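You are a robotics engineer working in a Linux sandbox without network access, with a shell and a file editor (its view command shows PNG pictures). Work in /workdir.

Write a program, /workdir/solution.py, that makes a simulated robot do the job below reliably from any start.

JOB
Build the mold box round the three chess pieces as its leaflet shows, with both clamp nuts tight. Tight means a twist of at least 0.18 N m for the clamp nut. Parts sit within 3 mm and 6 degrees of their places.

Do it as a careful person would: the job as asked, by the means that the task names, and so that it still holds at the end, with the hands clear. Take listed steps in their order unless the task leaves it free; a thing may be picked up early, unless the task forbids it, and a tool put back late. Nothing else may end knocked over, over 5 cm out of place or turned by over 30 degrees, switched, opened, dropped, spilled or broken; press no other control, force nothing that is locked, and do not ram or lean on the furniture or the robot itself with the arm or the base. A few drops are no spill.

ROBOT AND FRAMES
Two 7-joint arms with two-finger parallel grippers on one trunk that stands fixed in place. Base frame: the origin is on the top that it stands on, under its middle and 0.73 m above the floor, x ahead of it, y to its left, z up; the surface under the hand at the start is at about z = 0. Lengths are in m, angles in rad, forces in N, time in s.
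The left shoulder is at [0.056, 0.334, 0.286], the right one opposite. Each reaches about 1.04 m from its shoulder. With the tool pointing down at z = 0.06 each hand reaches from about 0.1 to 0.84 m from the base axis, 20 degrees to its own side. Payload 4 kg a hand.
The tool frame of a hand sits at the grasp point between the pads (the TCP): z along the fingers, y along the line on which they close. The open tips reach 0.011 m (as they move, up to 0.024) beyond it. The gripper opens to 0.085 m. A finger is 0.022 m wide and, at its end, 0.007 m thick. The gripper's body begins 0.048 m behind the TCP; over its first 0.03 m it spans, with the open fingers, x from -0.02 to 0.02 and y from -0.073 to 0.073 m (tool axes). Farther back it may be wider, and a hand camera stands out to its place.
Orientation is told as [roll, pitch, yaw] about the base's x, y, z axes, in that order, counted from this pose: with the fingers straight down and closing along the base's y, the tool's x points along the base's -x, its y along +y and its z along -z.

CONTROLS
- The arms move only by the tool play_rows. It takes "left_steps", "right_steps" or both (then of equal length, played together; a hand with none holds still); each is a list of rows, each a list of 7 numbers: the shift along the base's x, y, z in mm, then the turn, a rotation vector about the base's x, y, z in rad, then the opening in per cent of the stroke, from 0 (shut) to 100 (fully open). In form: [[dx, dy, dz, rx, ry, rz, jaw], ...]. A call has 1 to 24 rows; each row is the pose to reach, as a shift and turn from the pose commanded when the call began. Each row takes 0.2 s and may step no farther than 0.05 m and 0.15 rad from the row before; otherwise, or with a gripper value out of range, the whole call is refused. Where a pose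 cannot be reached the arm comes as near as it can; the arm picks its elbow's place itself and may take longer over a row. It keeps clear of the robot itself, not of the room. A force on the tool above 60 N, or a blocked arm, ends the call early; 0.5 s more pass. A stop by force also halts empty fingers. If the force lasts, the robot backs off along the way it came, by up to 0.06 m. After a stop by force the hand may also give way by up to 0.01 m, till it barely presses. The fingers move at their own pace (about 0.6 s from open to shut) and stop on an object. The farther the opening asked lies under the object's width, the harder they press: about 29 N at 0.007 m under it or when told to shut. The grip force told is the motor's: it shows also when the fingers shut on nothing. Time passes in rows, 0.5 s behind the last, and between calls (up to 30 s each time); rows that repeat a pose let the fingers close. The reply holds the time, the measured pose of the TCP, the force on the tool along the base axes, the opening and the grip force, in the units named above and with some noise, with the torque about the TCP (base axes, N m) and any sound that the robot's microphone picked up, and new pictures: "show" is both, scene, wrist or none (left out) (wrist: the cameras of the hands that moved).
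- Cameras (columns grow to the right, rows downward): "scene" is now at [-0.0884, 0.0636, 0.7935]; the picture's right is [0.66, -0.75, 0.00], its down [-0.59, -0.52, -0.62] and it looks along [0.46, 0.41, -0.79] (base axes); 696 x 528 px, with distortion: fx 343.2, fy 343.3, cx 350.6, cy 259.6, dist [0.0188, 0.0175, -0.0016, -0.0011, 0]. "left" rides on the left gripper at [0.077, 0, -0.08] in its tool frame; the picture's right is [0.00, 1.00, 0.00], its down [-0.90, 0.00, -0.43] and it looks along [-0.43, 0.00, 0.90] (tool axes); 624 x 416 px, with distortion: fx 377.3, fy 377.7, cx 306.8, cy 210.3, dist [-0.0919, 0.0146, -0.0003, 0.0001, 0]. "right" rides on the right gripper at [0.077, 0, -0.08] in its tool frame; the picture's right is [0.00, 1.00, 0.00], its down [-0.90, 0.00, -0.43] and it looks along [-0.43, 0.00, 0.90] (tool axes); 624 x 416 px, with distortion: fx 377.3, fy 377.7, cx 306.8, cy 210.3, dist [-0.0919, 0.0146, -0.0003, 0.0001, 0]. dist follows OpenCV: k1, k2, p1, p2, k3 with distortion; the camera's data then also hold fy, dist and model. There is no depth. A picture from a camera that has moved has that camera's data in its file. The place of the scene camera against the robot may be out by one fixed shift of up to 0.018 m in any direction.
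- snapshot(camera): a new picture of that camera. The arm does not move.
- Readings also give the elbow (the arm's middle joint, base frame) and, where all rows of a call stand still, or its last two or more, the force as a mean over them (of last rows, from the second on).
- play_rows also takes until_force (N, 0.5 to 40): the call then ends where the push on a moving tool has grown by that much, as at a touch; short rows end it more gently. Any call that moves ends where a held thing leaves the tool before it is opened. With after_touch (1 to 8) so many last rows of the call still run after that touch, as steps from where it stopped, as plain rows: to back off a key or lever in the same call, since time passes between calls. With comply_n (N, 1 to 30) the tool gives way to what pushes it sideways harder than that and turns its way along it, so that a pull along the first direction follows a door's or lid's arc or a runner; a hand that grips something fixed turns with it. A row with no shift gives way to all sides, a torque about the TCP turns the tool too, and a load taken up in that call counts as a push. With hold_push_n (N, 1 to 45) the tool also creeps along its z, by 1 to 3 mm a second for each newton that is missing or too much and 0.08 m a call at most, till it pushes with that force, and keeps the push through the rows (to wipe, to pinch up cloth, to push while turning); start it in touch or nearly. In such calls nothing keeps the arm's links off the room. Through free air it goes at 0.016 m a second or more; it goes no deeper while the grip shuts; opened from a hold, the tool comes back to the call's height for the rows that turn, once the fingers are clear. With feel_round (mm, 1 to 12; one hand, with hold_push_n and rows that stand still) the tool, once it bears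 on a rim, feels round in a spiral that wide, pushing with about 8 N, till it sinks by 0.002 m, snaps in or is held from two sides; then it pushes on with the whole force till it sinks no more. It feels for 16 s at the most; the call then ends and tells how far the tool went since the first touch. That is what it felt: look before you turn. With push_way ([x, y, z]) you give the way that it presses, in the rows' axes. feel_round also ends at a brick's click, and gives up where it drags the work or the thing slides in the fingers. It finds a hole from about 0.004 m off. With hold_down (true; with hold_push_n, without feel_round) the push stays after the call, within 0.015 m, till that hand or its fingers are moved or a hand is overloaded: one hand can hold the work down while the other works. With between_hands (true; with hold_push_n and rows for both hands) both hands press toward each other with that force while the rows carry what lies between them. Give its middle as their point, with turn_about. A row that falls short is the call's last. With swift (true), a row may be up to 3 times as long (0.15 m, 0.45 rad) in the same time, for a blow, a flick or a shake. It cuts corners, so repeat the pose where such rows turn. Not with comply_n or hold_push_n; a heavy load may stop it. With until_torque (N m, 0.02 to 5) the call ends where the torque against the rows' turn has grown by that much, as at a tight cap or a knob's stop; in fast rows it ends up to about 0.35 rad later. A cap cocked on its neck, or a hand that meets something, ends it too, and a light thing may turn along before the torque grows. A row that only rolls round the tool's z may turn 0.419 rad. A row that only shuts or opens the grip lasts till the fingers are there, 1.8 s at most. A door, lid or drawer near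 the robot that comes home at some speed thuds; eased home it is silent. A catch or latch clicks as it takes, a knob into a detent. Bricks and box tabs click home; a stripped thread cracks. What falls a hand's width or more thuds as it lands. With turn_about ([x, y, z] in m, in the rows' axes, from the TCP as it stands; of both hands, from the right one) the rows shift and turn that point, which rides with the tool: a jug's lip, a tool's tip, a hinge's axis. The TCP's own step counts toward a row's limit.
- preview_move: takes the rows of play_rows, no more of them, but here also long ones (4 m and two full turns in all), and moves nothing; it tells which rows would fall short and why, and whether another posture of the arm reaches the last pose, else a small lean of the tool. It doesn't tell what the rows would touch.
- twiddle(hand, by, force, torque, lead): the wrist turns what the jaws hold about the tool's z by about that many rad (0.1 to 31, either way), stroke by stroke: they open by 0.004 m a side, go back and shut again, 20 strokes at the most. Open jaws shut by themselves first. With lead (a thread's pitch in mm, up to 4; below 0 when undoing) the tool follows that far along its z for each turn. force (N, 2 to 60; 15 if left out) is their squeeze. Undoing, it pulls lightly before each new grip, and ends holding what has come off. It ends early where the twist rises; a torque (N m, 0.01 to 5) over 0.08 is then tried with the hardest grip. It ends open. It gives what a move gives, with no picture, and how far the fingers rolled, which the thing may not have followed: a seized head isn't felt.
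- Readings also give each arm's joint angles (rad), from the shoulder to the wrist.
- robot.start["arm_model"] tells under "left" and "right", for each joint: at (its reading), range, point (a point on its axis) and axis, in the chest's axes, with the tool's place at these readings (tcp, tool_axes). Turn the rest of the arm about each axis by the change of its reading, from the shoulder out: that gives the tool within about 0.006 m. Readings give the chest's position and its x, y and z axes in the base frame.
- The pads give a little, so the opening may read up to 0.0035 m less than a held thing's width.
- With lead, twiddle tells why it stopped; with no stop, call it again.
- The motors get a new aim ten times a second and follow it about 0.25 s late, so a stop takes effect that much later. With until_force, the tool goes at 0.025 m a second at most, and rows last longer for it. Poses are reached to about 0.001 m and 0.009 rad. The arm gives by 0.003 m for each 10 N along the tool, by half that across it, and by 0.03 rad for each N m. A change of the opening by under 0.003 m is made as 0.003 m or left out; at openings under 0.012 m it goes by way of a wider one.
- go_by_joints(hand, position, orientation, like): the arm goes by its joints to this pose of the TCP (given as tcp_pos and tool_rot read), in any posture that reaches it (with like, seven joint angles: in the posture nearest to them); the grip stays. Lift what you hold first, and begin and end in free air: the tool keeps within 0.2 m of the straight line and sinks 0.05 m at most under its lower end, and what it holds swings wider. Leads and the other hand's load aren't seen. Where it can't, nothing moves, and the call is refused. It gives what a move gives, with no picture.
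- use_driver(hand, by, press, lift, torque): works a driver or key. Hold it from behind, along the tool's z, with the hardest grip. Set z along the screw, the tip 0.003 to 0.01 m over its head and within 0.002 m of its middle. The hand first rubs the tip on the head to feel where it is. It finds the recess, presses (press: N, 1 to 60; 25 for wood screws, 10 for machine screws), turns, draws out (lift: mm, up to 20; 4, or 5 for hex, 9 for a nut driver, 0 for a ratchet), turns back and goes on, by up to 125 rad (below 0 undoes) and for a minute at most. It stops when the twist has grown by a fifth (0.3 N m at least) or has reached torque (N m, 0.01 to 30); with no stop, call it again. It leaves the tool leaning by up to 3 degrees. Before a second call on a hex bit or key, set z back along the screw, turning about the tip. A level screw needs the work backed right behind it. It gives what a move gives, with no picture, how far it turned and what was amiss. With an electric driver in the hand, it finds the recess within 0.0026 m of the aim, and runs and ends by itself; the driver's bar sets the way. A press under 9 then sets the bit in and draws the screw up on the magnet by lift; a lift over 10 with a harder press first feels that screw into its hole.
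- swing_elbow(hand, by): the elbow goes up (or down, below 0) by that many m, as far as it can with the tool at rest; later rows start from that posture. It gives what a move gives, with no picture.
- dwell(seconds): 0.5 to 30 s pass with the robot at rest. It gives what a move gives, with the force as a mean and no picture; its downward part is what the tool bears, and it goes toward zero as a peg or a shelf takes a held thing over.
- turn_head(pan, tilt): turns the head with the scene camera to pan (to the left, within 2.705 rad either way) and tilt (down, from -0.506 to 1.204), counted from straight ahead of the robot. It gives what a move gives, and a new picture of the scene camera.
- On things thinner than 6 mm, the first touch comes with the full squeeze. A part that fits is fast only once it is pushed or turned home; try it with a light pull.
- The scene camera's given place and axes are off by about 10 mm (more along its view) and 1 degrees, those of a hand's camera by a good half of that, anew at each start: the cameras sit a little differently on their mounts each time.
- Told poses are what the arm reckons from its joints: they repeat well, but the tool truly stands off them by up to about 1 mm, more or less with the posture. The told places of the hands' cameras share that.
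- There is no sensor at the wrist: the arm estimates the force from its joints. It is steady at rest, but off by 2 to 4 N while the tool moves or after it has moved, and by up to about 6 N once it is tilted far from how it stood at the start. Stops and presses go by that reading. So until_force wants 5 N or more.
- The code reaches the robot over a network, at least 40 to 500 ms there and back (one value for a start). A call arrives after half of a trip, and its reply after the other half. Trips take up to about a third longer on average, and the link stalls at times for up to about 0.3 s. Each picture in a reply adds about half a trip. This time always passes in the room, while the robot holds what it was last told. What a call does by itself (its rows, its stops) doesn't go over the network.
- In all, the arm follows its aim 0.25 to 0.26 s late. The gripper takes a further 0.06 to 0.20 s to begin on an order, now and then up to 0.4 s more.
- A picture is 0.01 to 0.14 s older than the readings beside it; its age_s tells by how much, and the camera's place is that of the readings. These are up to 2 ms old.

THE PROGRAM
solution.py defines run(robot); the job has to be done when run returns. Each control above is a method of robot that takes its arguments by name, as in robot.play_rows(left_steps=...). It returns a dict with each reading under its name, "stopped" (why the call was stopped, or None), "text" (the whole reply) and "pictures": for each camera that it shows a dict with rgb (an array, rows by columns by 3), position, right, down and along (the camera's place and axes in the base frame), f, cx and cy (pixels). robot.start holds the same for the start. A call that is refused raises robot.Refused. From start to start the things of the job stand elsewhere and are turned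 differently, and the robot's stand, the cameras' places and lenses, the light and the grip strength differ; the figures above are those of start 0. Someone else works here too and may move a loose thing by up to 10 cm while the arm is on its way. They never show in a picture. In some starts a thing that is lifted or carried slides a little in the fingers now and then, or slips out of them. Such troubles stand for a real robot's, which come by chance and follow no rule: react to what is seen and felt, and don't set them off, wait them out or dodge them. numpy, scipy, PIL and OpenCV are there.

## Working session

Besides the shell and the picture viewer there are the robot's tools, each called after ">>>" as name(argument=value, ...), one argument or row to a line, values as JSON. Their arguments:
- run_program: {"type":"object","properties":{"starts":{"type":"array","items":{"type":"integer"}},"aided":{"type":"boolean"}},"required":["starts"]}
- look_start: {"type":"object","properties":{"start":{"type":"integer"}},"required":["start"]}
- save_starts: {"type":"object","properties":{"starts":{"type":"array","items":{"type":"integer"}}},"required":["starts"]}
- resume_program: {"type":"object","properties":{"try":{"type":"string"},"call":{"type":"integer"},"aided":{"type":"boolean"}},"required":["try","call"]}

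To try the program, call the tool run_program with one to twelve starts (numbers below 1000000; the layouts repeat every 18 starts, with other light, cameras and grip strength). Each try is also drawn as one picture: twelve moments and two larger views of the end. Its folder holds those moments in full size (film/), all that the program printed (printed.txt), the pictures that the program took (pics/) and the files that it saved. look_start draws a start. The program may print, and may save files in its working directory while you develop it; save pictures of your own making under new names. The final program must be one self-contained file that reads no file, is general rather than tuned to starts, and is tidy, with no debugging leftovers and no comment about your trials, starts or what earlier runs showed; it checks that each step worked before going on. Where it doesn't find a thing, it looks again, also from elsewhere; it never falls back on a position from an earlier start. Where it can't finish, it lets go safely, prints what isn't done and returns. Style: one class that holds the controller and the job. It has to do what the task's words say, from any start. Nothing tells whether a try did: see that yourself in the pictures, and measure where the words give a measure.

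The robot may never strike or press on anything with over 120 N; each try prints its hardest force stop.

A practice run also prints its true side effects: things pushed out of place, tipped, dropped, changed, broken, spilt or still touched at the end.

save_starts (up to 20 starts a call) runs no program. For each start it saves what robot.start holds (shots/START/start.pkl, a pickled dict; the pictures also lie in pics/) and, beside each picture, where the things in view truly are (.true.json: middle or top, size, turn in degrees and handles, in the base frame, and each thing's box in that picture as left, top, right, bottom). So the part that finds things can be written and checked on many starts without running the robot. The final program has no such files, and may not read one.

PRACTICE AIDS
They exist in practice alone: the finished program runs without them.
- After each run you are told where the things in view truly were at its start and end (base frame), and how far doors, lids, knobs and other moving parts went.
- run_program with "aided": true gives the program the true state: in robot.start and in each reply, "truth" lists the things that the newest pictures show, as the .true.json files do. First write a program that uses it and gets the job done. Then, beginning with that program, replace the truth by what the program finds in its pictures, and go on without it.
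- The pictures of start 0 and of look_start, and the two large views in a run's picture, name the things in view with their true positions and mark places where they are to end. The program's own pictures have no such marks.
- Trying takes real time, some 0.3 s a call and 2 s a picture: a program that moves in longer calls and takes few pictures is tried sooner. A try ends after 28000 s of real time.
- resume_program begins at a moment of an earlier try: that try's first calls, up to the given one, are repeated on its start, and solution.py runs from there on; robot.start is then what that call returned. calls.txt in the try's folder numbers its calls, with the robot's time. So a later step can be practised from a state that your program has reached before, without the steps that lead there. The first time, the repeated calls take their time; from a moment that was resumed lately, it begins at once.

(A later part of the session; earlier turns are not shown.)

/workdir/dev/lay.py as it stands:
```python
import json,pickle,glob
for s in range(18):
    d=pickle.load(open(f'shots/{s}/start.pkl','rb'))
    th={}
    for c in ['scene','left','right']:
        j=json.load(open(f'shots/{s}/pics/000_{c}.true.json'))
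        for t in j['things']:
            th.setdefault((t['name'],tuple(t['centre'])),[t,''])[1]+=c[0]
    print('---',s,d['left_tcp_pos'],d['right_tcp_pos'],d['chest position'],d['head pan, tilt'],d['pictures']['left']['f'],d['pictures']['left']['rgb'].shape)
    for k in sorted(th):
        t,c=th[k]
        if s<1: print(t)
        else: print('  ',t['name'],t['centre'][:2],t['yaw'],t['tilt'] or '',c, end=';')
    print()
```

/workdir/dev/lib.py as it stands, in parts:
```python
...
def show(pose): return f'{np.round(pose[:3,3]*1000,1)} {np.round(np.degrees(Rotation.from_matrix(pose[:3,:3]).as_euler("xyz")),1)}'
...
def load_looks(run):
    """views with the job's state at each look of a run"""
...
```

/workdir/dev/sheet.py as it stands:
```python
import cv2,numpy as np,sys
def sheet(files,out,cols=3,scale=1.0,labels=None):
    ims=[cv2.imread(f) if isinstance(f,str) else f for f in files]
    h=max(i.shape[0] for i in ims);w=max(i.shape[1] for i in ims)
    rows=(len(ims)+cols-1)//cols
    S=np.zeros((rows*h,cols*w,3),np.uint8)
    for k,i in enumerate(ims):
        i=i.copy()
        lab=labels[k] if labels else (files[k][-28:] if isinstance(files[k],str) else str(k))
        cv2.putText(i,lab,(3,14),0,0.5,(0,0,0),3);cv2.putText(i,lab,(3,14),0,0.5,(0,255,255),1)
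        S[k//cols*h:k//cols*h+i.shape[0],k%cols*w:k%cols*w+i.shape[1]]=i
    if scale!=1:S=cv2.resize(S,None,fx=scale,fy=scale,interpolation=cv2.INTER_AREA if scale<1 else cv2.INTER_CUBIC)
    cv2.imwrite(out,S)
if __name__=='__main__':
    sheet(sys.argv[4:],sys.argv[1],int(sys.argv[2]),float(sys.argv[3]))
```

View /workdir/runs/006_start7/film.png

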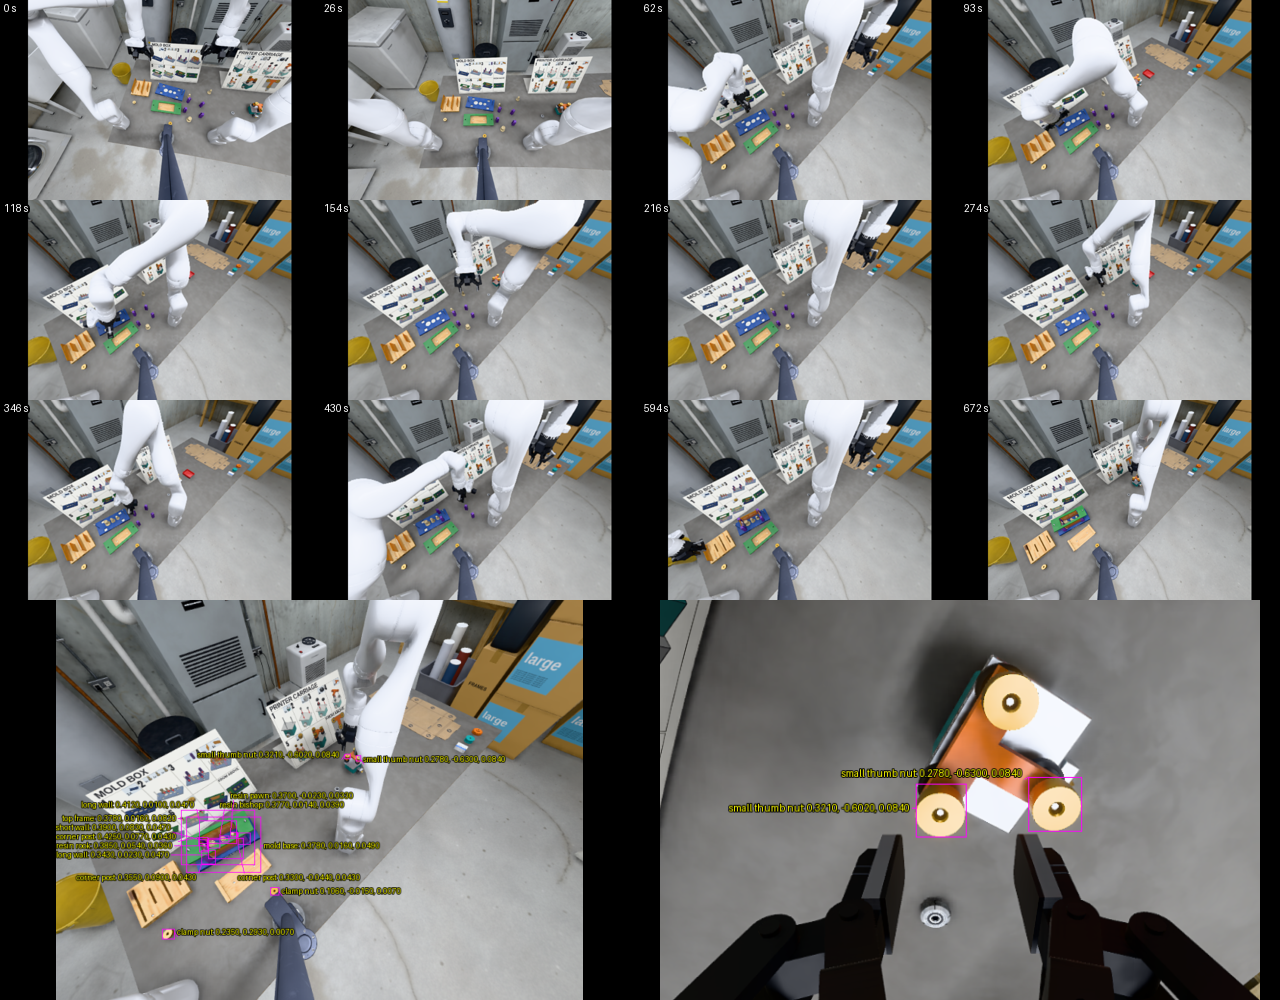

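```bash
cd /workdir/dev; python - <<'E'
from lib import *
L=load_looks('006_start7')
print(len(L))
seen={}
for s in L:
    for t in s['truth']:
        seen[(t['name'],tuple(t['centre']))]=t
for k,t in sorted(seen.items()):
    if t['centre'][2]<0.1 or 'leaf' in k[0]: print({a:b for a,b in t.items() if a not in('box',)})
E
cat t3.py | head -80; ls
```

```text
77
{'name': 'clamp nut', 'centre': [0.106, -0.015, 0.007], 'size': [0.026, 0.026, 0.014], 'yaw': -118.0, 'tilt': 0, 'foot_top_z': [0.0, 0.014]}
{'name': 'clamp nut', 'centre': [0.235, 0.293, 0.007], 'size': [0.026, 0.026, 0.014], 'yaw': 151.0, 'tilt': 0, 'foot_top_z': [0.0, 0.014]}
{'name': 'corner post', 'centre': [0.195, -0.235, 0.035], 'size': [0.02, 0.02, 0.069], 'yaw': -8.0, 'tilt': 0, 'foot_top_z': [0.0, 0.069]}
{'name': 'corner post', 'centre': [0.218, -0.114, 0.035], 'size': [0.02, 0.02, 0.069], 'yaw': 91.0, 'tilt': 0, 'foot_top_z': [0.0, 0.069]}
{'name': 'corner post', 'centre': [0.282, -0.24, 0.035], 'size': [0.02, 0.02, 0.069], 'yaw': 35.0, 'tilt': 0, 'foot_top_z': [0.0, 0.069]}
{'name': 'corner post', 'centre': [0.305, -0.14, 0.035], 'size': [0.02, 0.02, 0.069], 'yaw': -131.0, 'tilt': 0, 'foot_top_z': [0.0, 0.069]}
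{'name': 'corner post', 'centre': [0.33, -0.046, 0.043], 'size': [0.02, 0.02, 0.069], 'yaw': -10.0, 'tilt': 0, 'foot_top_z': [0.008, 0.077]}
{'name': 'corner post', 'centre': [0.33, -0.045, 0.043], 'size': [0.02, 0.02, 0.069], 'yaw': -12.0, 'tilt': 0, 'foot_top_z': [0.008, 0.077]}
{'name': 'corner post', 'centre': [0.33, -0.044, 0.043], 'size': [0.02, 0.02, 0.069], 'yaw': -12.0, 'tilt': 0, 'foot_top_z': [0.008, 0.077]}
{'name': 'corner post', 'centre': [0.331, -0.046, 0.061], 'size': [0.02, 0.02, 0.069], 'yaw': -10.0, 'tilt': 1, 'foot_top_z': [0.026, 0.096]}
{'name': 'corner post', 'centre': [0.354, 0.088, 0.043], 'size': [0.02, 0.02, 0.069], 'yaw': -100.0, 'tilt': 0, 'foot_top_z': [0.008, 0.077]}
{'name': 'corner post', 'centre': [0.354, 0.089, 0.043], 'size': [0.02, 0.02, 0.069], 'yaw': -100.0, 'tilt': 0, 'foot_top_z': [0.008, 0.077]}
{'name': 'corner post', 'centre': [0.354, 0.09, 0.06], 'size': [0.02, 0.02, 0.069], 'yaw': -101.0, 'tilt': 0, 'foot_top_z': [0.025, 0.094]}
{'name': 'corner post', 'centre': [0.355, 0.089, 0.043], 'size': [0.02, 0.02, 0.069], 'yaw': -100.0, 'tilt': 0, 'foot_top_z': [0.008, 0.077]}
{'name': 'corner post', 'centre': [0.355, 0.09, 0.043], 'size': [0.02, 0.02, 0.069], 'yaw': -101.0, 'tilt': 0, 'foot_top_z': [0.008, 0.077]}
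{'name': 'corner post', 'centre': [0.4, -0.058, 0.043], 'size': [0.02, 0.02, 0.069], 'yaw': 80.0, 'tilt': 0, 'foot_top_z': [0.008, 0.077]}
{'name': 'corner post', 'centre': [0.4, -0.058, 0.061], 'size': [0.02, 0.02, 0.069], 'yaw': 80.0, 'tilt': 1, 'foot_top_z': [0.026, 0.096]}
{'name': 'corner post', 'centre': [0.401, -0.058, 0.043], 'size': [0.02, 0.02, 0.069], 'yaw': 80.0, 'tilt': 0, 'foot_top_z': [0.008, 0.077]}
{'name': 'corner post', 'centre': [0.425, 0.075, 0.062], 'size': [0.02, 0.02, 0.069], 'yaw': 170.0, 'tilt': 0, 'foot_top_z': [0.027, 0.097]}
{'name': 'corner post', 'centre': [0.425, 0.076, 0.043], 'size': [0.02, 0.02, 0.069], 'yaw': 170.0, 'tilt': 0, 'foot_top_z': [0.008, 0.077]}
{'name': 'corner post', 'centre': [0.425, 0.077, 0.043], 'size': [0.02, 0.02, 0.069], 'yaw': 169.0, 'tilt': 0, 'foot_top_z': [0.008, 0.077]}
{'name': 'corner post', 'centre': [0.426, 0.076, 0.043], 'size': [0.02, 0.02, 0.069], 'yaw': 170.0, 'tilt': 0, 'foot_top_z': [0.008, 0.077]}
{'name': 'cracked grey wheel', 'centre': [0.26, -0.48, 0.005], 'size': [0.024, 0.024, 0.01], 'yaw': -90.0, 'tilt': 0, 'foot_top_z': [0.0, 0.01]}
{'name': 'leaflet', 'centre': [0.578, -0.63, 0.133], 'size': [0.42, 0.193, 0.265], 'yaw': -90.0, 'tilt': 0, 'foot_top_z': [0.0, 0.265]}
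{'name': 'leaflet', 'centre': [0.593, 0.002, 0.133], 'size': [0.42, 0.193, 0.265], 'yaw': -88.0, 'tilt': 0, 'foot_top_z': [0.0, 0.265]}
{'name': 'long wall', 'centre': [0.343, 0.022, 0.047], 'size': [0.125, 0.005, 0.062], 'yaw': -100.0, 'tilt': 0, 'foot_top_z': [0.016, 0.078]}
{'name': 'long wall', 'centre': [0.343, 0.023, 0.047], 'size': [0.125, 0.005, 0.062], 'yaw': -100.0, 'tilt': 0, 'foot_top_z': [0.016, 0.078]}
{'name': 'long wall', 'centre': [0.375, 0.245, 0.035], 'size': [0.125, 0.005, 0.062], 'yaw': 0.0, 'tilt': 0, 'foot_top_z': [0.004, 0.066]}
{'name': 'long wall', 'centre': [0.375, 0.325, 0.035], 'size': [0.125, 0.005, 0.062], 'yaw': 0.0, 'tilt': 0, 'foot_top_z': [0.004, 0.066]}
{'name': 'long wall', 'centre': [0.412, 0.01, 0.047], 'size': [0.125, 0.005, 0.062], 'yaw': -101.0, 'tilt': 0, 'foot_top_z': [0.016, 0.078]}
{'name': 'mold base', 'centre': [0.378, 0.015, 0.049], 'size': [0.236, 0.108, 0.097], 'yaw': -100.0, 'tilt': 0, 'foot_top_z': [0.0, 0.097]}
{'name': 'mold base', 'centre': [0.378, 0.016, 0.049], 'size': [0.236, 0.108, 0.097], 'yaw': -101.0, 'tilt': 0, 'foot_top_z': [0.0, 0.097]}
{'name': 'resin bishop', 'centre': [0.377, 0.014, 0.039], 'size': [0.031, 0.031, 0.055], 'yaw': 32.0, 'tilt': 0, 'foot_top_z': [0.011, 0.066]}
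{'name': 'resin bishop', 'centre': [0.377, 0.014, 0.055], 'size': [0.031, 0.031, 0.055], 'yaw': 32.0, 'tilt': 0, 'foot_top_z': [0.028, 0.083]}
{'name': 'resin bishop', 'centre': [0.418, -0.313, 0.028], 'size': [0.031, 0.031, 0.055], 'yaw': 27.0, 'tilt': 0, 'foot_top_z': [0.0, 0.055]}
{'name': 'resin pawn', 'centre': [0.356, -0.145, 0.022], 'size': [0.026, 0.026, 0.045], 'yaw': 154.0, 'tilt': 0, 'foot_top_z': [0.0, 0.045]}
{'name': 'resin pawn', 'centre': [0.37, -0.023, 0.033], 'size': [0.026, 0.026, 0.045], 'yaw': 113.0, 'tilt': 0, 'foot_top_z': [0.011, 0.056]}
{'name': 'resin pawn', 'centre': [0.37, -0.023, 0.05], 'size': [0.026, 0.026, 0.045], 'yaw': 113.0, 'tilt': 1, 'foot_top_z': [0.028, 0.073]}
{'name': 'resin rook', 'centre': [0.155, -0.151, 0.025], 'size': [0.036, 0.036, 0.049], 'yaw': 108.0, 'tilt': 0, 'foot_top_z': [0.0, 0.049]}
{'name': 'resin rook', 'centre': [0.384, 0.053, 0.055], 'size': [0.036, 0.036, 0.049], 'yaw': 113.0, 'tilt': 1, 'foot_top_z': [0.03, 0.079]}
{'name': 'resin rook', 'centre': [0.385, 0.053, 0.036], 'size': [0.036, 0.036, 0.049], 'yaw': 115.0, 'tilt': 0, 'foot_top_z': [0.011, 0.06]}
{'name': 'resin rook', 'centre': [0.385, 0.054, 0.036], 'size': [0.036, 0.036, 0.049], 'yaw': 115.0, 'tilt': 0, 'foot_top_z': [0.011, 0.06]}
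{'name': 'short wall', 'centre': [0.365, -0.052, 0.047], 'size': [0.061, 0.005, 0.062], 'yaw': -10.0, 'tilt': 0, 'foot_top_z': [0.016, 0.078]}
{'name': 'short wall', 'centre': [0.366, -0.052, 0.047], 'size': [0.061, 0.005, 0.062], 'yaw': -10.0, 'tilt': 0, 'foot_top_z': [0.016, 0.078]}
{'name': 'short wall', 'centre': [0.366, -0.051, 0.047], 'size': [0.061, 0.005, 0.062], 'yaw': -11.0, 'tilt': 0, 'foot_top_z': [0.016, 0.078]}
{'name': 'short wall', 'centre': [0.375, 0.205, 0.035], 'size': [0.061, 0.005, 0.062], 'yaw': 0.0, 'tilt': 0, 'foot_top_z': [0.004, 0.066]}
{'name': 'short wall', 'centre': [0.375, 0.285, 0.035], 'size': [0.061, 0.005, 0.062], 'yaw': 0.0, 'tilt': 0, 'foot_top_z': [0.004, 0.066]}
{'name': 'short wall', 'centre': [0.389, 0.082, 0.047], 'size': [0.061, 0.005, 0.062], 'yaw': -9.0, 'tilt': 0, 'foot_top_z': [0.016, 0.078]}
{'name': 'short wall', 'centre': [0.39, 0.082, 0.047], 'size': [0.061, 0.005, 0.062], 'yaw': -11.0, 'tilt': 0, 'foot_top_z': [0.016, 0.078]}
{'name': 'short wall', 'centre': [0.39, 0.083, 0.047], 'size': [0.061, 0.005, 0.062], 'yaw': -11.0, 'tilt': 0, 'foot_top_z': [0.016, 0.078]}
{'name': 'small thumb nut', 'centre': [0.321, -0.658, 0.084], 'size': [0.022, 0.022, 0.014], 'yaw': -90.0, 'tilt': 0, 'foot_top_z': [0.077, 0.091]}
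{'name': 'small thumb nut', 'centre': [0.321, -0.602, 0.084], 'size': [0.022, 0.022, 0.014], 'yaw': -90.0, 'tilt': 0, 'foot_top_z': [0.077, 0.091]}
{'name': 'top frame', 'centre': [0.23, 0.03, 0.016], 'size': [0.232, 0.096, 0.008], 'yaw': -90.0, 'tilt': 0, 'foot_top_z': [0.012, 0.02]}
{'name': 'top frame', 'centre': [0.378, 0.016, 0.082], 'size': [0.232, 0.096, 0.008], 'yaw': -101.0, 'tilt': 0, 'foot_top_z': [0.078, 0.086]}
from lib import *
ims=[]
for s in range(18):
    v=load_view(f'../shots/{s}/pics/000_scene.png')
    t=time.time(); bodies=[]; out=[]
    for k in range(3):
        p,sc=search([v],KINDS['leaflet'],bodies); out.append(f'{show(p)} {sc:.2f}')
        if sc>0.3: bodies.append((KINDS['leaflet'].mesh,p))
    tr=[t['centre'] for c in ('scene','left','right') for t in json.load(open(f'../shots/{s}/pics/000_{c}.true.json'))['things'] if t['name']=='leaflet'][:1]
    print(s,out,tr,round(time.time()-t,1))
    L=list(bodies)
    for k in ('base','frame','rack'):
        p,sc=search([v],KINDS[k],bodies); print('   ',k,show(p),round(sc,2),end=''); bodies.append((KINDS[k].mesh,p))
    print()
    m=paper_mask(v); v.rgb[m]=v.rgb[m]*[0.6,1,0.6]
    ims.append(draw(v,bodies,scale=1))
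sheet(ims[:9],'../v/a.png',3,0.85);sheet(ims[9:],'../v/b.png',3,0.85)
basefit.pkl
build.sh
colours.py
fitbase.py
fitparts.py
fitrack.py
hook.py
lay.py
lib.py
lib0.py
rectpieces.py
sheet.py
t1.py
t2.py
t3.py
t4.py
t5.py
t6.py
t7.py
vis0.py
```

```bash
cd /workdir; python - <<'E'
import json,glob,collections
S=collections.defaultdict(set)
for f in glob.glob('shots/*/pics/*.true.json'):
    for t in json.load(open(f))['things']:
        S[t['name']].add((tuple(t['size']),tuple(t['foot_top_z']),t['tilt']))
for k,v in S.items(): print(k,v)
E
python dev/lay.py | cut -c1-420; cat dev/sheet.py
```

```text
mold base {((0.236, 0.108, 0.097), (0.0, 0.097), 0)}
resin rook {((0.036, 0.036, 0.049), (0.0, 0.049), 0)}
resin bishop {((0.031, 0.031, 0.055), (0.0, 0.055), 0)}
resin pawn {((0.026, 0.026, 0.045), (0.0, 0.045), 0)}
corner post {((0.02, 0.02, 0.069), (0.0, 0.069), 0)}
long wall {((0.125, 0.005, 0.062), (0.004, 0.066), 0)}
short wall {((0.061, 0.005, 0.062), (0.004, 0.066), 0)}
top frame {((0.232, 0.096, 0.008), (0.003, 0.029), 4), ((0.232, 0.096, 0.008), (0.0, 0.032), 11), ((0.232, 0.096, 0.008), (0.012, 0.02), 0)}
clamp nut {((0.026, 0.026, 0.014), (0.0, 0.014), 0)}
small thumb nut {((0.022, 0.022, 0.014), (0.077, 0.091), 0)}
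leaflet {((0.42, 0.193, 0.265), (0.0, 0.265), 0)}
cracked grey wheel {((0.024, 0.024, 0.01), (0.0, 0.01), 0)}
--- 0 [0.2093, 0.7815, 0.2986] [0.3761, 0.011, 0.3216] [0.0001, -0.0001, 0.2857] [0.726, 0.904] 377.3 (416, 624, 3)
{'name': 'clamp nut', 'centre': [0.137, 0.569, 0.007], 'size': [0.026, 0.026, 0.014], 'yaw': 85.0, 'tilt': 0, 'foot_top_z': [0.0, 0.014]}
{'name': 'clamp nut', 'centre': [0.348, 0.78, 0.007], 'size': [0.026, 0.026, 0.014], 'yaw': 126.0, 'tilt': 0, 'foot_top_z': [0.0, 0.014]}
{'name': 'corner post', 'centre': [0.118, 0.194, 0.035], 'size': [0.02, 0.02, 0.069], 'yaw': -22.0, 'tilt': 0, 'foot_top_z': [0.0, 0.069], 'box': [369, 383, 382, 404]}
{'name': 'corner post', 'centre': [0.211, 0.559, 0.035], 'size': [0.02, 0.02, 0.069], 'yaw': 72.0, 'tilt': 0, 'foot_top_z': [0.0, 0.069], 'box': [287, 269, 300, 290]}
{'name': 'corner post', 'centre': [0.343, 0.267, 0.035], 'size': [0.02, 0.02, 0.069], 'yaw': 174.0, 'tilt': 0, 'foot_top_z': [0.0, 0.069], 'box': [401, 296, 414, 318]}
{'name': 'corner post', 'centre': [0.568, 0.151, 0.035], 'size': [0.02, 0.02, 0.069], 'yaw': -161.0, 'tilt': 0, 'foot_top_z': [0.0, 0.069], 'box': [482, 266, 498, 287]}
{'name': 'long wall', 'centre': [0.375, 0.645, 0.035], 'size': [0.125, 0.005, 0.062], 'yaw': 0.0, 'tilt': 0, 'foot_top_z': [0.004, 0.066], 'box': [298, 213, 329, 247]}
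{'name': 'long wall', 'centre': [0.375, 0.725, 0.035], 'size': [0.125, 0.005, 0.062], 'yaw': 0.0, 'tilt': 0, 'foot_top_z': [0.004, 0.066], 'box': [304, 202, 311, 215]}
{'name': 'mold base', 'centre': [0.365, 0.438, 0.049], 'size': [0.236, 0.108, 0.097], 'yaw': -92.0, 'tilt': 0, 'foot_top_z': [0.0, 0.097], 'box': [320, 234, 407, 310]}
{'name': 'resin bishop', 'centre': [0.204, 0.129, 0.028], 'size': [0.031, 0.031, 0.055], 'yaw': -50.0, 'tilt': 0, 'foot_top_z': [0.0, 0.055], 'box': [413, 378, 427, 395]}
{'name': 'resin pawn', 'centre': [0.454, 0.291, 0.022], 'size': [0.026, 0.026, 0.045], 'yaw': -94.0, 'tilt': 0, 'foot_top_z': [0.0, 0.045], 'box': [417, 273, 427, 286]}
{'name': 'resin rook', 'centre': [0.317, 0.217, 0.025], 'size': [0.036, 0.036, 0.049], 'yaw': -173.0, 'tilt': 0, 'foot_top_z': [0.0, 0.049], 'box': [409, 318, 424, 338]}
{'name': 'short wall', 'centre': [0.375, 0.605, 0.035], 'size': [0.061, 0.005, 0.062], 'yaw': 0.0, 'tilt': 0, 'foot_top_z': [0.004, 0.066], 'box': [314, 224, 330, 247]}
{'name': 'short wall', 'centre': [0.375, 0.685, 0.035], 'size': [0.061, 0.005, 0.062], 'yaw': 0.0, 'tilt': 0, 'foot_top_z': [0.004, 0.066], 'box': [304, 213, 312, 229]}
{'name': 'small thumb nut', 'centre': [0.321, -0.202, 0.084], 'size': [0.022, 0.022, 0.014], 'yaw': -90.0, 'tilt': 0, 'foot_top_z': [0.077, 0.091], 'box': [605, 439, 623, 454]}
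{'name': 'top frame', 'centre': [0.224, 0.354, 0.016], 'size': [0.232, 0.096, 0.008], 'yaw': -85.0, 'tilt': 4, 'foot_top_z': [0.003, 0.029], 'box': [321, 289, 400, 362]}

--- 1 [0.3558, 0.5154, 0.3429] [0.3745, 0.0347, 0.3077] [0.0001, -0.0001, 0.2859] [0.644, 1.08] 377.3 (416, 624, 3)
   clamp nut [0.144, 0.358] -180.0  slr;   corner post [0.101, 0.225] 89.0  slr;   corner post [0.22, 0.238] -94.0  slr;   corner post [0.411, 0.182] 76.0  slr;   corner post [0.454, 0.501] -99.0  slr;   cracked grey wheel [0.26, -0.08] -90.0  slr;   long wall [0.375, 0.645] 0.0  slr;   long wall [0.375, 0.725] 0.0  slr;   mold base [0.37, 0.43] -90.0  slr;   resin bishop [0.268, 0.287] 178.0  slr;   resin pawn [0.58
--- 2 [0.4412, 0.4454, 0.3157] [0.3764, 0.0063, 0.3702] [0.0, 0.0001, 0.2857] [0.291, 1.147] 377.3 (416, 624, 3)
   clamp nut [0.212, 0.29] -160.0  slr;   clamp nut [0.361, 0.221] -129.0  slr;   corner post [0.139, 0.163] 119.0  slr;   corner post [0.273, -0.048] 110.0  slr;   corner post [0.414, -0.15] -19.0  slr;   corner post [0.592, -0.175] -37.0  slr;   leaflet [0.577, 0.104] -86.0  slr;   long wall [0.375, 0.345] 0.0  slr;   long wall [0.375, 0.425] 0.0  slr;   mold base [0.386, 0.055] -85.0  slr;   resin bishop [0.081, 0
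--- 3 [0.0679, 0.8053, 0.2972] [0.3761, 0.0149, 0.292] [-0.0, 0.0001, 0.2857] [0.702, 1.068] 377.3 (416, 624, 3)
   clamp nut [0.075, 0.684] -97.0  slr;   clamp nut [0.126, 0.689] -17.0  slr;   corner post [0.149, 0.317] 170.0  slr;   corner post [0.209, 0.21] -155.0  slr;   corner post [0.216, 0.278] -18.0  slr;   corner post [0.379, 0.2] 121.0  slr;   long wall [0.325, 0.695] 0.0  slr;   long wall [0.325, 0.775] 0.0  slr;   mold base [0.32, 0.48] -90.0  slr;   resin bishop [0.304, 0.273] 173.0  slr;   resin pawn [0.413, 0.442
--- 4 [0.0626, 0.677, 0.3397] [0.3751, 0.0246, 0.3372] [0.0, 0.0, 0.2857] [1.005, 1.025] 377.3 (416, 624, 3)
   clamp nut [0.091, 0.598] 137.0  slr;   clamp nut [0.138, 0.822] -147.0  slr;   corner post [0.129, 0.435] 177.0  slr;   corner post [0.188, 0.348] 1.0  slr;   corner post [0.349, 0.331] 101.0  slr;   corner post [0.357, 0.399] 46.0  slr;   long wall [0.325, 0.795] 0.0  slr;   long wall [0.325, 0.875] 0.0  slr;   mold base [0.322, 0.574] -78.0  slr;   resin bishop [0.42, 0.373] -156.0  slr;   resin pawn [0.413, 0.2
--- 5 [0.4416, 0.1284, 0.3057] [0.4091, -0.2101, 0.3522] [-0.0, 0.0, 0.2858] [0.354, 1.028] 377.3 (416, 624, 3)
   clamp nut [0.185, 0.326] 1.0  slr;   clamp nut [0.213, 0.243] 29.0  slr;   corner post [0.251, -0.147] 60.0  slr;   corner post [0.259, -0.105] 97.0  slr;   corner post [0.279, -0.209] -24.0  slr;   corner post [0.49, -0.201] -134.0  slr;   leaflet [0.582, 0.063] -94.0  slr;   long wall [0.375, 0.245] 0.0  slr;   long wall [0.375, 0.325] 0.0  slr;   mold base [0.373, 0.052] -105.0  slr;   resin bishop [0.359, -0.1
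--- 6 [0.3817, 0.4975, 0.3391] [0.3762, -0.004, 0.298] [-0.0, -0.0, 0.2858] [0.356, 1.072] 377.3 (416, 624, 3)
   clamp nut [0.124, 0.238] -155.0  slr;   corner post [0.242, -0.129] -116.0  slr;   corner post [0.272, -0.063] 61.0  slr;   corner post [0.33, -0.148] 115.0  slr;   corner post [0.449, 0.264] -106.0  slr;   leaflet [0.592, 0.098] -87.0  slr;   long wall [0.375, 0.345] 0.0  slr;   long wall [0.375, 0.425] 0.0  slr;   mold base [0.357, 0.089] -89.0  slr;   resin bishop [0.356, -0.09] 82.0  slr;   resin pawn [0.214, 
--- 7 [0.4063, 0.2146, 0.3158] [0.4175, -0.1931, 0.3525] [-0.0001, -0.0, 0.2859] [0.155, 1.101] 377.3 (416, 624, 3)
   clamp nut [0.106, -0.015] -118.0  slr;   clamp nut [0.235, 0.293] 151.0  slr;   corner post [0.195, -0.235] -8.0  slr;   corner post [0.218, -0.114] 91.0  slr;   corner post [0.282, -0.24] 35.0  slr;   corner post [0.305, -0.14] -131.0  slr;   leaflet [0.593, 0.002] -88.0  slr;   long wall [0.375, 0.245] 0.0  slr;   long wall [0.375, 0.325] 0.0  slr;   mold base [0.378, 0.015] -100.0  slr;   resin bishop [0.418, -
--- 8 [0.4305, 0.1606, 0.3267] [0.4314, -0.1583, 0.2778] [-0.0001, -0.0, 0.2858] [0.106, 1.103] 377.3 (416, 624, 3)
   clamp nut [0.111, 0.079] -131.0  slr;   clamp nut [0.255, 0.287] 94.0  slr;   corner post [0.205, -0.192] 179.0  slr;   corner post [0.298, -0.166] 30.0  slr;   corner post [0.394, -0.224] -18.0  slr;   corner post [0.448, -0.182] -169.0  slr;   leaflet [0.599, 0.051] -88.0  slr;   long wall [0.375, 0.245] 0.0  slr;   long wall [0.375, 0.325] 0.0  slr;   mold base [0.388, 0.059] -70.0  slr;   resin bishop [0.456, 
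--- 9 [0.4049, 0.2178, 0.3182] [0.4368, -0.1438, 0.3249] [-0.0001, -0.0001, 0.2859] [-0.042, 1.124] 377.3 (416, 624, 3)
   clamp nut [0.236, 0.178] 16.0  slr;   clamp nut [0.326, 0.378] 133.0  slr;   corner post [0.099, -0.005] -63.0  slr;   corner post [0.278, -0.186] -22.0  slr;   corner post [0.454, -0.114] 26.0  slr;   corner post [0.456, 0.0] -162.0  slr;   leaflet [0.596, 0.028] -92.0  slr;   long wall [0.375, 0.245] 0.0  slr;   long wall [0.375, 0.325] 0.0  slr;   mold base [0.358, 0.035] -84.0  slr;   resin bishop [0.393, -0.3
--- 10 [0.4234, 0.1781, 0.2889] [0.4899, -0.2357, 0.2869] [-0.0002, -0.0, 0.286] [-0.103, 1.126] 377.3 (416, 624, 3)
   clamp nut [0.129, 0.112] -2.0  slr;   clamp nut [0.133, 0.196] 38.0  slr;   corner post [0.109, -0.05] -135.0  slr;   corner post [0.113, -0.13] 167.0  slr;   corner post [0.24, -0.288] 50.0  slr;   corner post [0.465, -0.171] 170.0  slr;   leaflet [0.591, -0.038] -89.0  slr;   long wall [0.375, 0.245] 0.0  slr;   long wall [0.375, 0.325] 0.0  slr;   mold base [0.408, 0.05] -92.0  slr;   resin bishop [0.387, -0.15
--- 11 [0.4405, 0.1331, 0.3196] [0.4268, -0.1728, 0.3363] [-0.0, -0.0001, 0.2857] [-0.244, 1.201] 377.3 (416, 624, 3)
   clamp nut [0.08, 0.076] 145.0  slr;   clamp nut [0.46, -0.006] -59.0  slr;   corner post [0.063, -0.14] -164.0  slr;   corner post [0.136, -0.15] 46.0  slr;   corner post [0.437, -0.111] -97.0  slr;   corner post [0.446, -0.181] -89.0  slr;   leaflet [0.596, -0.013] -92.0  slr;   long wall [0.375, 0.245] 0.0  slr;   long wall [0.375, 0.325] 0.0  slr;   mold base [0.355, 0.031] -91.0  slr;   resin bishop [0.322, -0
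--- 12 [0.4869, 0.2416, 0.2748] [0.4913, -0.2321, 0.2967] [0.0001, 0.0, 0.2859] [0.291, 0.976] 377.3 (416, 624, 3)
   clamp nut [0.118, 0.078] 115.0  slr;   clamp nut [0.396, -0.11] 71.0  slr;   corner post [0.145, -0.01] 150.0  slr;   corner post [0.208, -0.185] 40.0  slr;   corner post [0.461, -0.191] -155.0  slr;   corner post [0.534, -0.232] 28.0  slr;   leaflet [0.592, 0.039] -90.0  slr;   long wall [0.375, 0.245] 0.0  slr;   long wall [0.375, 0.325] 0.0  slr;   mold base [0.367, 0.045] -94.0  slr;   resin bishop [0.255, -0.
--- 13 [0.1707, 0.6622, 0.3471] [0.3752, 0.0284, 0.2521] [0.0, -0.0, 0.2858] [0.848, 0.937] 377.3 (416, 624, 3)
   clamp nut [0.174, 0.707] 125.0  slr;   clamp nut [0.183, 0.57] 106.0  slr;   corner post [0.045, 0.243] -178.0  slr;   corner post [0.092, 0.434] -74.0  slr;   corner post [0.127, 0.131] -110.0  slr;   corner post [0.342, 0.16] -158.0  slr;   cracked grey wheel [0.21, -0.13] -90.0  slr;   long wall [0.325, 0.595] 0.0  slr;   long wall [0.325, 0.675] 0.0  slr;   mold base [0.317, 0.357] -83.0  slr;   resin bishop [
--- 14 [0.4174, 0.1934, 0.3593] [0.4301, -0.1634, 0.3345] [0.0, 0.0, 0.2857] [0.087, 1.121] 377.3 (416, 624, 3)
   clamp nut [0.118, 0.025] -74.0  slr;   clamp nut [0.223, 0.2] 115.0  slr;   corner post [0.179, -0.19] 68.0  slr;   corner post [0.229, -0.126] -102.0  slr;   corner post [0.24, -0.263] 64.0  slr;   corner post [0.392, -0.316] 118.0  slr;   leaflet [0.599, 0.042] -92.0  slr;   long wall [0.375, 0.245] 0.0  slr;   long wall [0.375, 0.325] 0.0  slr;   mold base [0.392, 0.016] -89.0  slr;   resin bishop [0.305, -0.23
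--- 15 [0.4422, 0.1265, 0.2808] [0.4089, -0.2105, 0.3475] [0.0001, -0.0001, 0.2858] [-0.089, 1.023] 377.3 (416, 624, 3)
   clamp nut [0.487, -0.16] -112.0  slr;   clamp nut [0.632, 0.201] -87.0  slr;   corner post [0.137, -0.025] 81.0  slr;   corner post [0.214, 0.071] 89.0  slr;   corner post [0.218, -0.135] 86.0  slr;   corner post [0.531, 0.175] -96.0  slr;   leaflet [0.424, -0.295] 179.0  slr;   long wall [0.645, -0.075] -90.0  slr;   long wall [0.725, -0.075] -90.0  slr;   mold base [0.43, -0.07] -180.0  slr;   resin bishop [0.15
--- 16 [0.17, 0.6629, 0.3773] [0.3729, 0.0508, 0.2732] [-0.0, 0.0002, 0.2857] [0.62, 1.054] 377.3 (416, 624, 3)
   clamp nut [0.174, 0.719] 12.0  slr;   clamp nut [0.501, 0.757] -139.0  slr;   corner post [0.165, 0.316] -5.0  slr;   corner post [0.192, 0.194] 87.0  slr;   corner post [0.451, 0.352] 77.0  slr;   corner post [0.47, 0.2] -69.0  slr;   long wall [0.375, 0.695] 0.0  slr;   long wall [0.375, 0.775] 0.0  slr;   mold base [0.361, 0.462] -88.0  slr;   resin bishop [0.545, 0.209] -83.0  slr;   resin pawn [0.453, 0.414] 
--- 17 [0.435, 0.452, 0.3237] [0.4525, -0.0806, 0.3613] [0.0, 0.0, 0.2857] [0.162, 1.084] 377.3 (416, 624, 3)
   clamp nut [0.078, 0.121] -84.0  slr;   clamp nut [0.202, 0.437] -3.0  slr;   corner post [0.107, -0.025] 144.0  slr;   corner post [0.316, -0.116] 77.0  slr;   corner post [0.448, -0.145] -175.0  slr;   corner post [0.596, -0.205] 50.0  slr;   leaflet [0.596, 0.192] -92.0  slr;   long wall [0.375, 0.345] 0.0  slr;   long wall [0.375, 0.425] 0.0  slr;   mold base [0.387, 0.096] -85.0  slr;   resin bishop [0.386, -0
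import cv2,numpy as np,sys
def sheet(files,out,cols=3,scale=1.0,labels=None):
    ims=[cv2.imread(f) if isinstance(f,str) else f for f in files]
    h=max(i.shape[0] for i in ims);w=max(i.shape[1] for i in ims)
    rows=(len(ims)+cols-1)//cols
    S=np.zeros((rows*h,cols*w,3),np.uint8)
    for k,i in enumerate(ims):
        i=i.copy()
        lab=labels[k] if labels else (files[k][-28:] if isinstance(files[k],str) else str(k))
        cv2.putText(i,lab,(3,14),0,0.5,(0,0,0),3);cv2.putText(i,lab,(3,14),0,0.5,(0,255,255),1)
        S[k//cols*h:k//cols*h+i.shape[0],k%cols*w:k%cols*w+i.shape[1]]=i
    if scale!=1:S=cv2.resize(S,None,fx=scale,fy=scale,interpolation=cv2.INTER_AREA if scale<1 else cv2.INTER_CUBIC)
    cv2.imwrite(out,S)
if __name__=='__main__':
    sheet(sys.argv[4:],sys.argv[1],int(sys.argv[2]),float(sys.argv[3]))
```

```bash
cd /workdir/dev; python - <<'E'
from lib import *
L=load_looks('006_start7')
for k,s in enumerate(L): print(k,s['n'],s['camera'],s['file'].split('/')[-1],show(s['pose']),s['load'] and s['load']['kind'])
E
```

```text
0 7 scene 009_scene.png [-95.9  59.7 784.8] [-147.3    0.   -47.1] None
1 8 scene 010_scene.png [-72.4  -0.1 784.8] [-147.3   -0.   -90.1] None
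2 9 scene 011_scene.png [-95.9 -59.6 784.8] [-147.3   -0.  -132.9] None
3 13 left 017_left.png [381.9  53.2 270.8] [172.2  -0.  144.1] None
4 17 left 022_left.png [393.1  63.3 279.5] [172.1  -0.1 -58.6] None
5 19 left 025_left.png [367.1  -9.5 290. ] [ 171.8   -0.  -126.3] None
6 22 left 029_left.png [385.2  49.6 299.5] [172.    0.1   8.6] None
7 29 right 039_right.png [363.4 -39.1 270.9] [172.2  -0.1  31.4] None
8 32 right 043_right.png [382.9  67.4 281.2] [172.1   0.2 -81.3] None
9 35 right 047_right.png [377.3 -15.1 290.9] [ 172.    -0.  -171.3] None
10 39 right 053_right.png [382.9  38.2 299.8] [172.    0.3  98.5] None
11 41 right 055_right.png [232.9  26.2 338.6] [171.7  -0.6  76.2] None
12 44 right 059_right.png [227.   32.3 339.3] [ 171.9   -0.6 -103.8] None
13 46 right 062_right.png [368.6 249.2 338.7] [171.3  -0.4 -59. ] None
14 48 right 064_right.png [371.5 244.8 338.7] [171.9  -0.1  30.9] None
15 51 right 068_right.png [179.1  10.9 429.1] [171.6  -0.3  53.5] None
16 54 right 071_right.png [150.3 118.6 354.1] [120.1  -0.3  76.3] None
17 56 right 074_right.png [ 375.3 -230.   428.8] [171.4  -0.8   8.3] None
18 58 right 076_right.png [374.2 251.5 428. ] [171.3  -0.1 -13.6] None
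19 60 right 079_right.png [ 179.8 -229.8  429.9] [172.   -0.6  53. ] None
20 62 right 081_right.png [177.5 251.2 427.9] [171.3  -0.2  31.3] None
21 64 right 084_right.png [ 496.5 -333.9  423.3] [-171.    -0.1  -36.5] None
22 70 left 091_left.png [575.  248.6 407.3] [ 172.2    0.2 -126.2] None
23 73 left 095_left.png [673.5  83.2 403.9] [-170.5    0.1 -126.5] None
24 76 left 098_left.png [ 708.6 -122.5  403.5] [-170.6    0.1 -148.4] None
25 78 left 100_left.png [777.2 249.  407.4] [ 172.3   -0.4 -103.6] None
26 83 right 107_right.png [ 374.4 -463.9  428.7] [171.6  -0.5 -81.5] None
27 90 left 115_left.png [ 112.7 -210.3  233.1] [154.5   0.3 150. ] None
28 97 left 124_left.png [346.2 -11.7 233.6] [154.5   0.2 155. ] rook
29 99 left 126_left.png [345.4 -12.9 150.9] [154.    0.3 154.9] rook
30 104 left 131_left.png [344.2 -13.8 200.5] [153.8   1.3 154.9] None
31 111 right 140_right.png [ 435.9 -242.5  251.7] [154.3  -0.3 -15.4] None
32 119 right 149_right.png [389.1  88.1 252.1] [154.1  -0.7 -10.3] bishop
33 121 right 151_right.png [387.3  86.4 167.2] [154.1  -0.7 -10.3] bishop
34 126 right 156_right.png [386.6  86.3 225.6] [154.2  -0.8  -9.8] None
35 129 right 160_right.png [300.4 -93.4 245.5] [154.1  -0.6  44.8] None
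36 136 right 168_right.png [362.2  49.1 245.7] [154.4  -0.5   5. ] pawn
37 138 right 170_right.png [361.5  47.7 163.5] [155.2  -0.7   4.6] pawn
38 143 right 175_right.png [360.6  50.  225. ] [154.   -0.7   5.1] None
39 145 right 177_right.png [352.6 -82.4 270.2] [154.4  -0.4 -40.5] None
40 153 right 186_right.png [253.4 -36.2 271.1] [154.1  -0.4  79.8] post
41 155 right 188_right.png [257.3 -36.2 186. ] [155.1  -0.8  79.7] post
42 160 right 194_right.png [256.7 -34.5 223.1] [154.9  -0.8  79.3] None
43 168 left 203_left.png [ 292.9 -120.8  248.4] [154.8   0.2 -88.4] None
44 175 left 211_left.png [474.1 -76.8 248.8] [154.8  -0.1 -99.8] post
45 177 left 213_left.png [469.5 -75.7 164.9] [156.   -0.2 -99.8] post
46 182 left 218_left.png [472.1 -75.9 200.1] [155.2  -0.2 -99.3] None
47 186 left 222_left.png [ 217.7 -279.3  248.8] [154.7   0.3 126.1] None
48 193 left 230_left.png [496.8  56.3 248.2] [ 155.    -0.  -100.5] post
49 195 left 232_left.png [496.6  56.8 163.3] [154.6   0.2 -99.5] post
50 200 left 238_left.png [495.2  57.4 200.9] [155.4   0.4 -99.5] None
51 203 left 241_left.png [ 267.  -250.6  249.2] [155.2   0.  -97.8] None
52 210 left 248_left.png [333.8  16.8 249.2] [154.8   0.1 170.1] post
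53 212 left 251_left.png [335.6  17.1 161.9] [154.5  -0.5 169.6] post
54 217 left 256_left.png [337.   19.4 201.6] [156.   -0.6 170.1] None
55 220 left 259_left.png [449.1 196.8 251.6] [154.7  -0.3 -90. ] None
56 227 left 267_left.png [437.3 -70.4 251.4] [ 154.7   -0.  -100.1] short wall
57 229 left 269_left.png [437.8 -71.8 230.8] [ 155.6    0.6 -100.1] short wall
58 234 left 274_left.png [436.3 -69.4 206.4] [156.5  -0.2 -98.5] None
59 236 left 276_left.png [449.  277.3 250.6] [154.7   0.1 -90. ] None
60 243 left 284_left.png [461.7  61.6 250.8] [ 154.6    0.5 -100.2] short wall
61 245 left 286_left.png [462.4  62.2 230.3] [ 155.2    0.2 -100.6] short wall
62 250 left 291_left.png [460.4  64.8 206.4] [156.3   0.1 -98.1] None
63 252 left 293_left.png [448.3 236.4 248.9] [155.1   0.2 -90.3] None
64 259 left 301_left.png [390.9 -62.  248.5] [155.    0.3 169.5] long wall
65 261 left 303_left.png [396.3 -60.2 233.2] [156.4  -0.7 169.8] long wall
66 266 left 308_left.png [396.5 -59.5 207.6] [157.2  -1.2 169.9] None
67 268 left 310_left.png [448.9 317.1 248.7] [154.6   0.3 -89.8] None
68 275 left 318_left.png [324.3 -46.5 247.9] [154.6   0.2 170.2] long wall
69 277 left 320_left.png [325.6 -48.5 227.7] [156.3  -1.2 169.4] long wall
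70 282 left 325_left.png [326.3 -47.5 205.5] [156.8  -1.3 169.9] None
71 284 left 327_left.png [183.2 -45.2 203.7] [ 155.1    0.2 -179.9] None
72 291 left 335_left.png [317.1 -48.2 200.1] [154.9   0.1 169.4] frame
73 293 left 337_left.png [320.1 -46.6 197.7] [154.9   0.1 169.9] frame
74 298 left 342_left.png [320.4 -45.  202.1] [155.6  -0.5 169.3] None
75 304 right 349_right.png [ 329.3 -774.5  228.6] [ 154.2   -0.3 -165.4] None
76 306 right 351_right.png [ 353.  -668.2  228.6] [ 154.3   -0.9 -149.9] None
```

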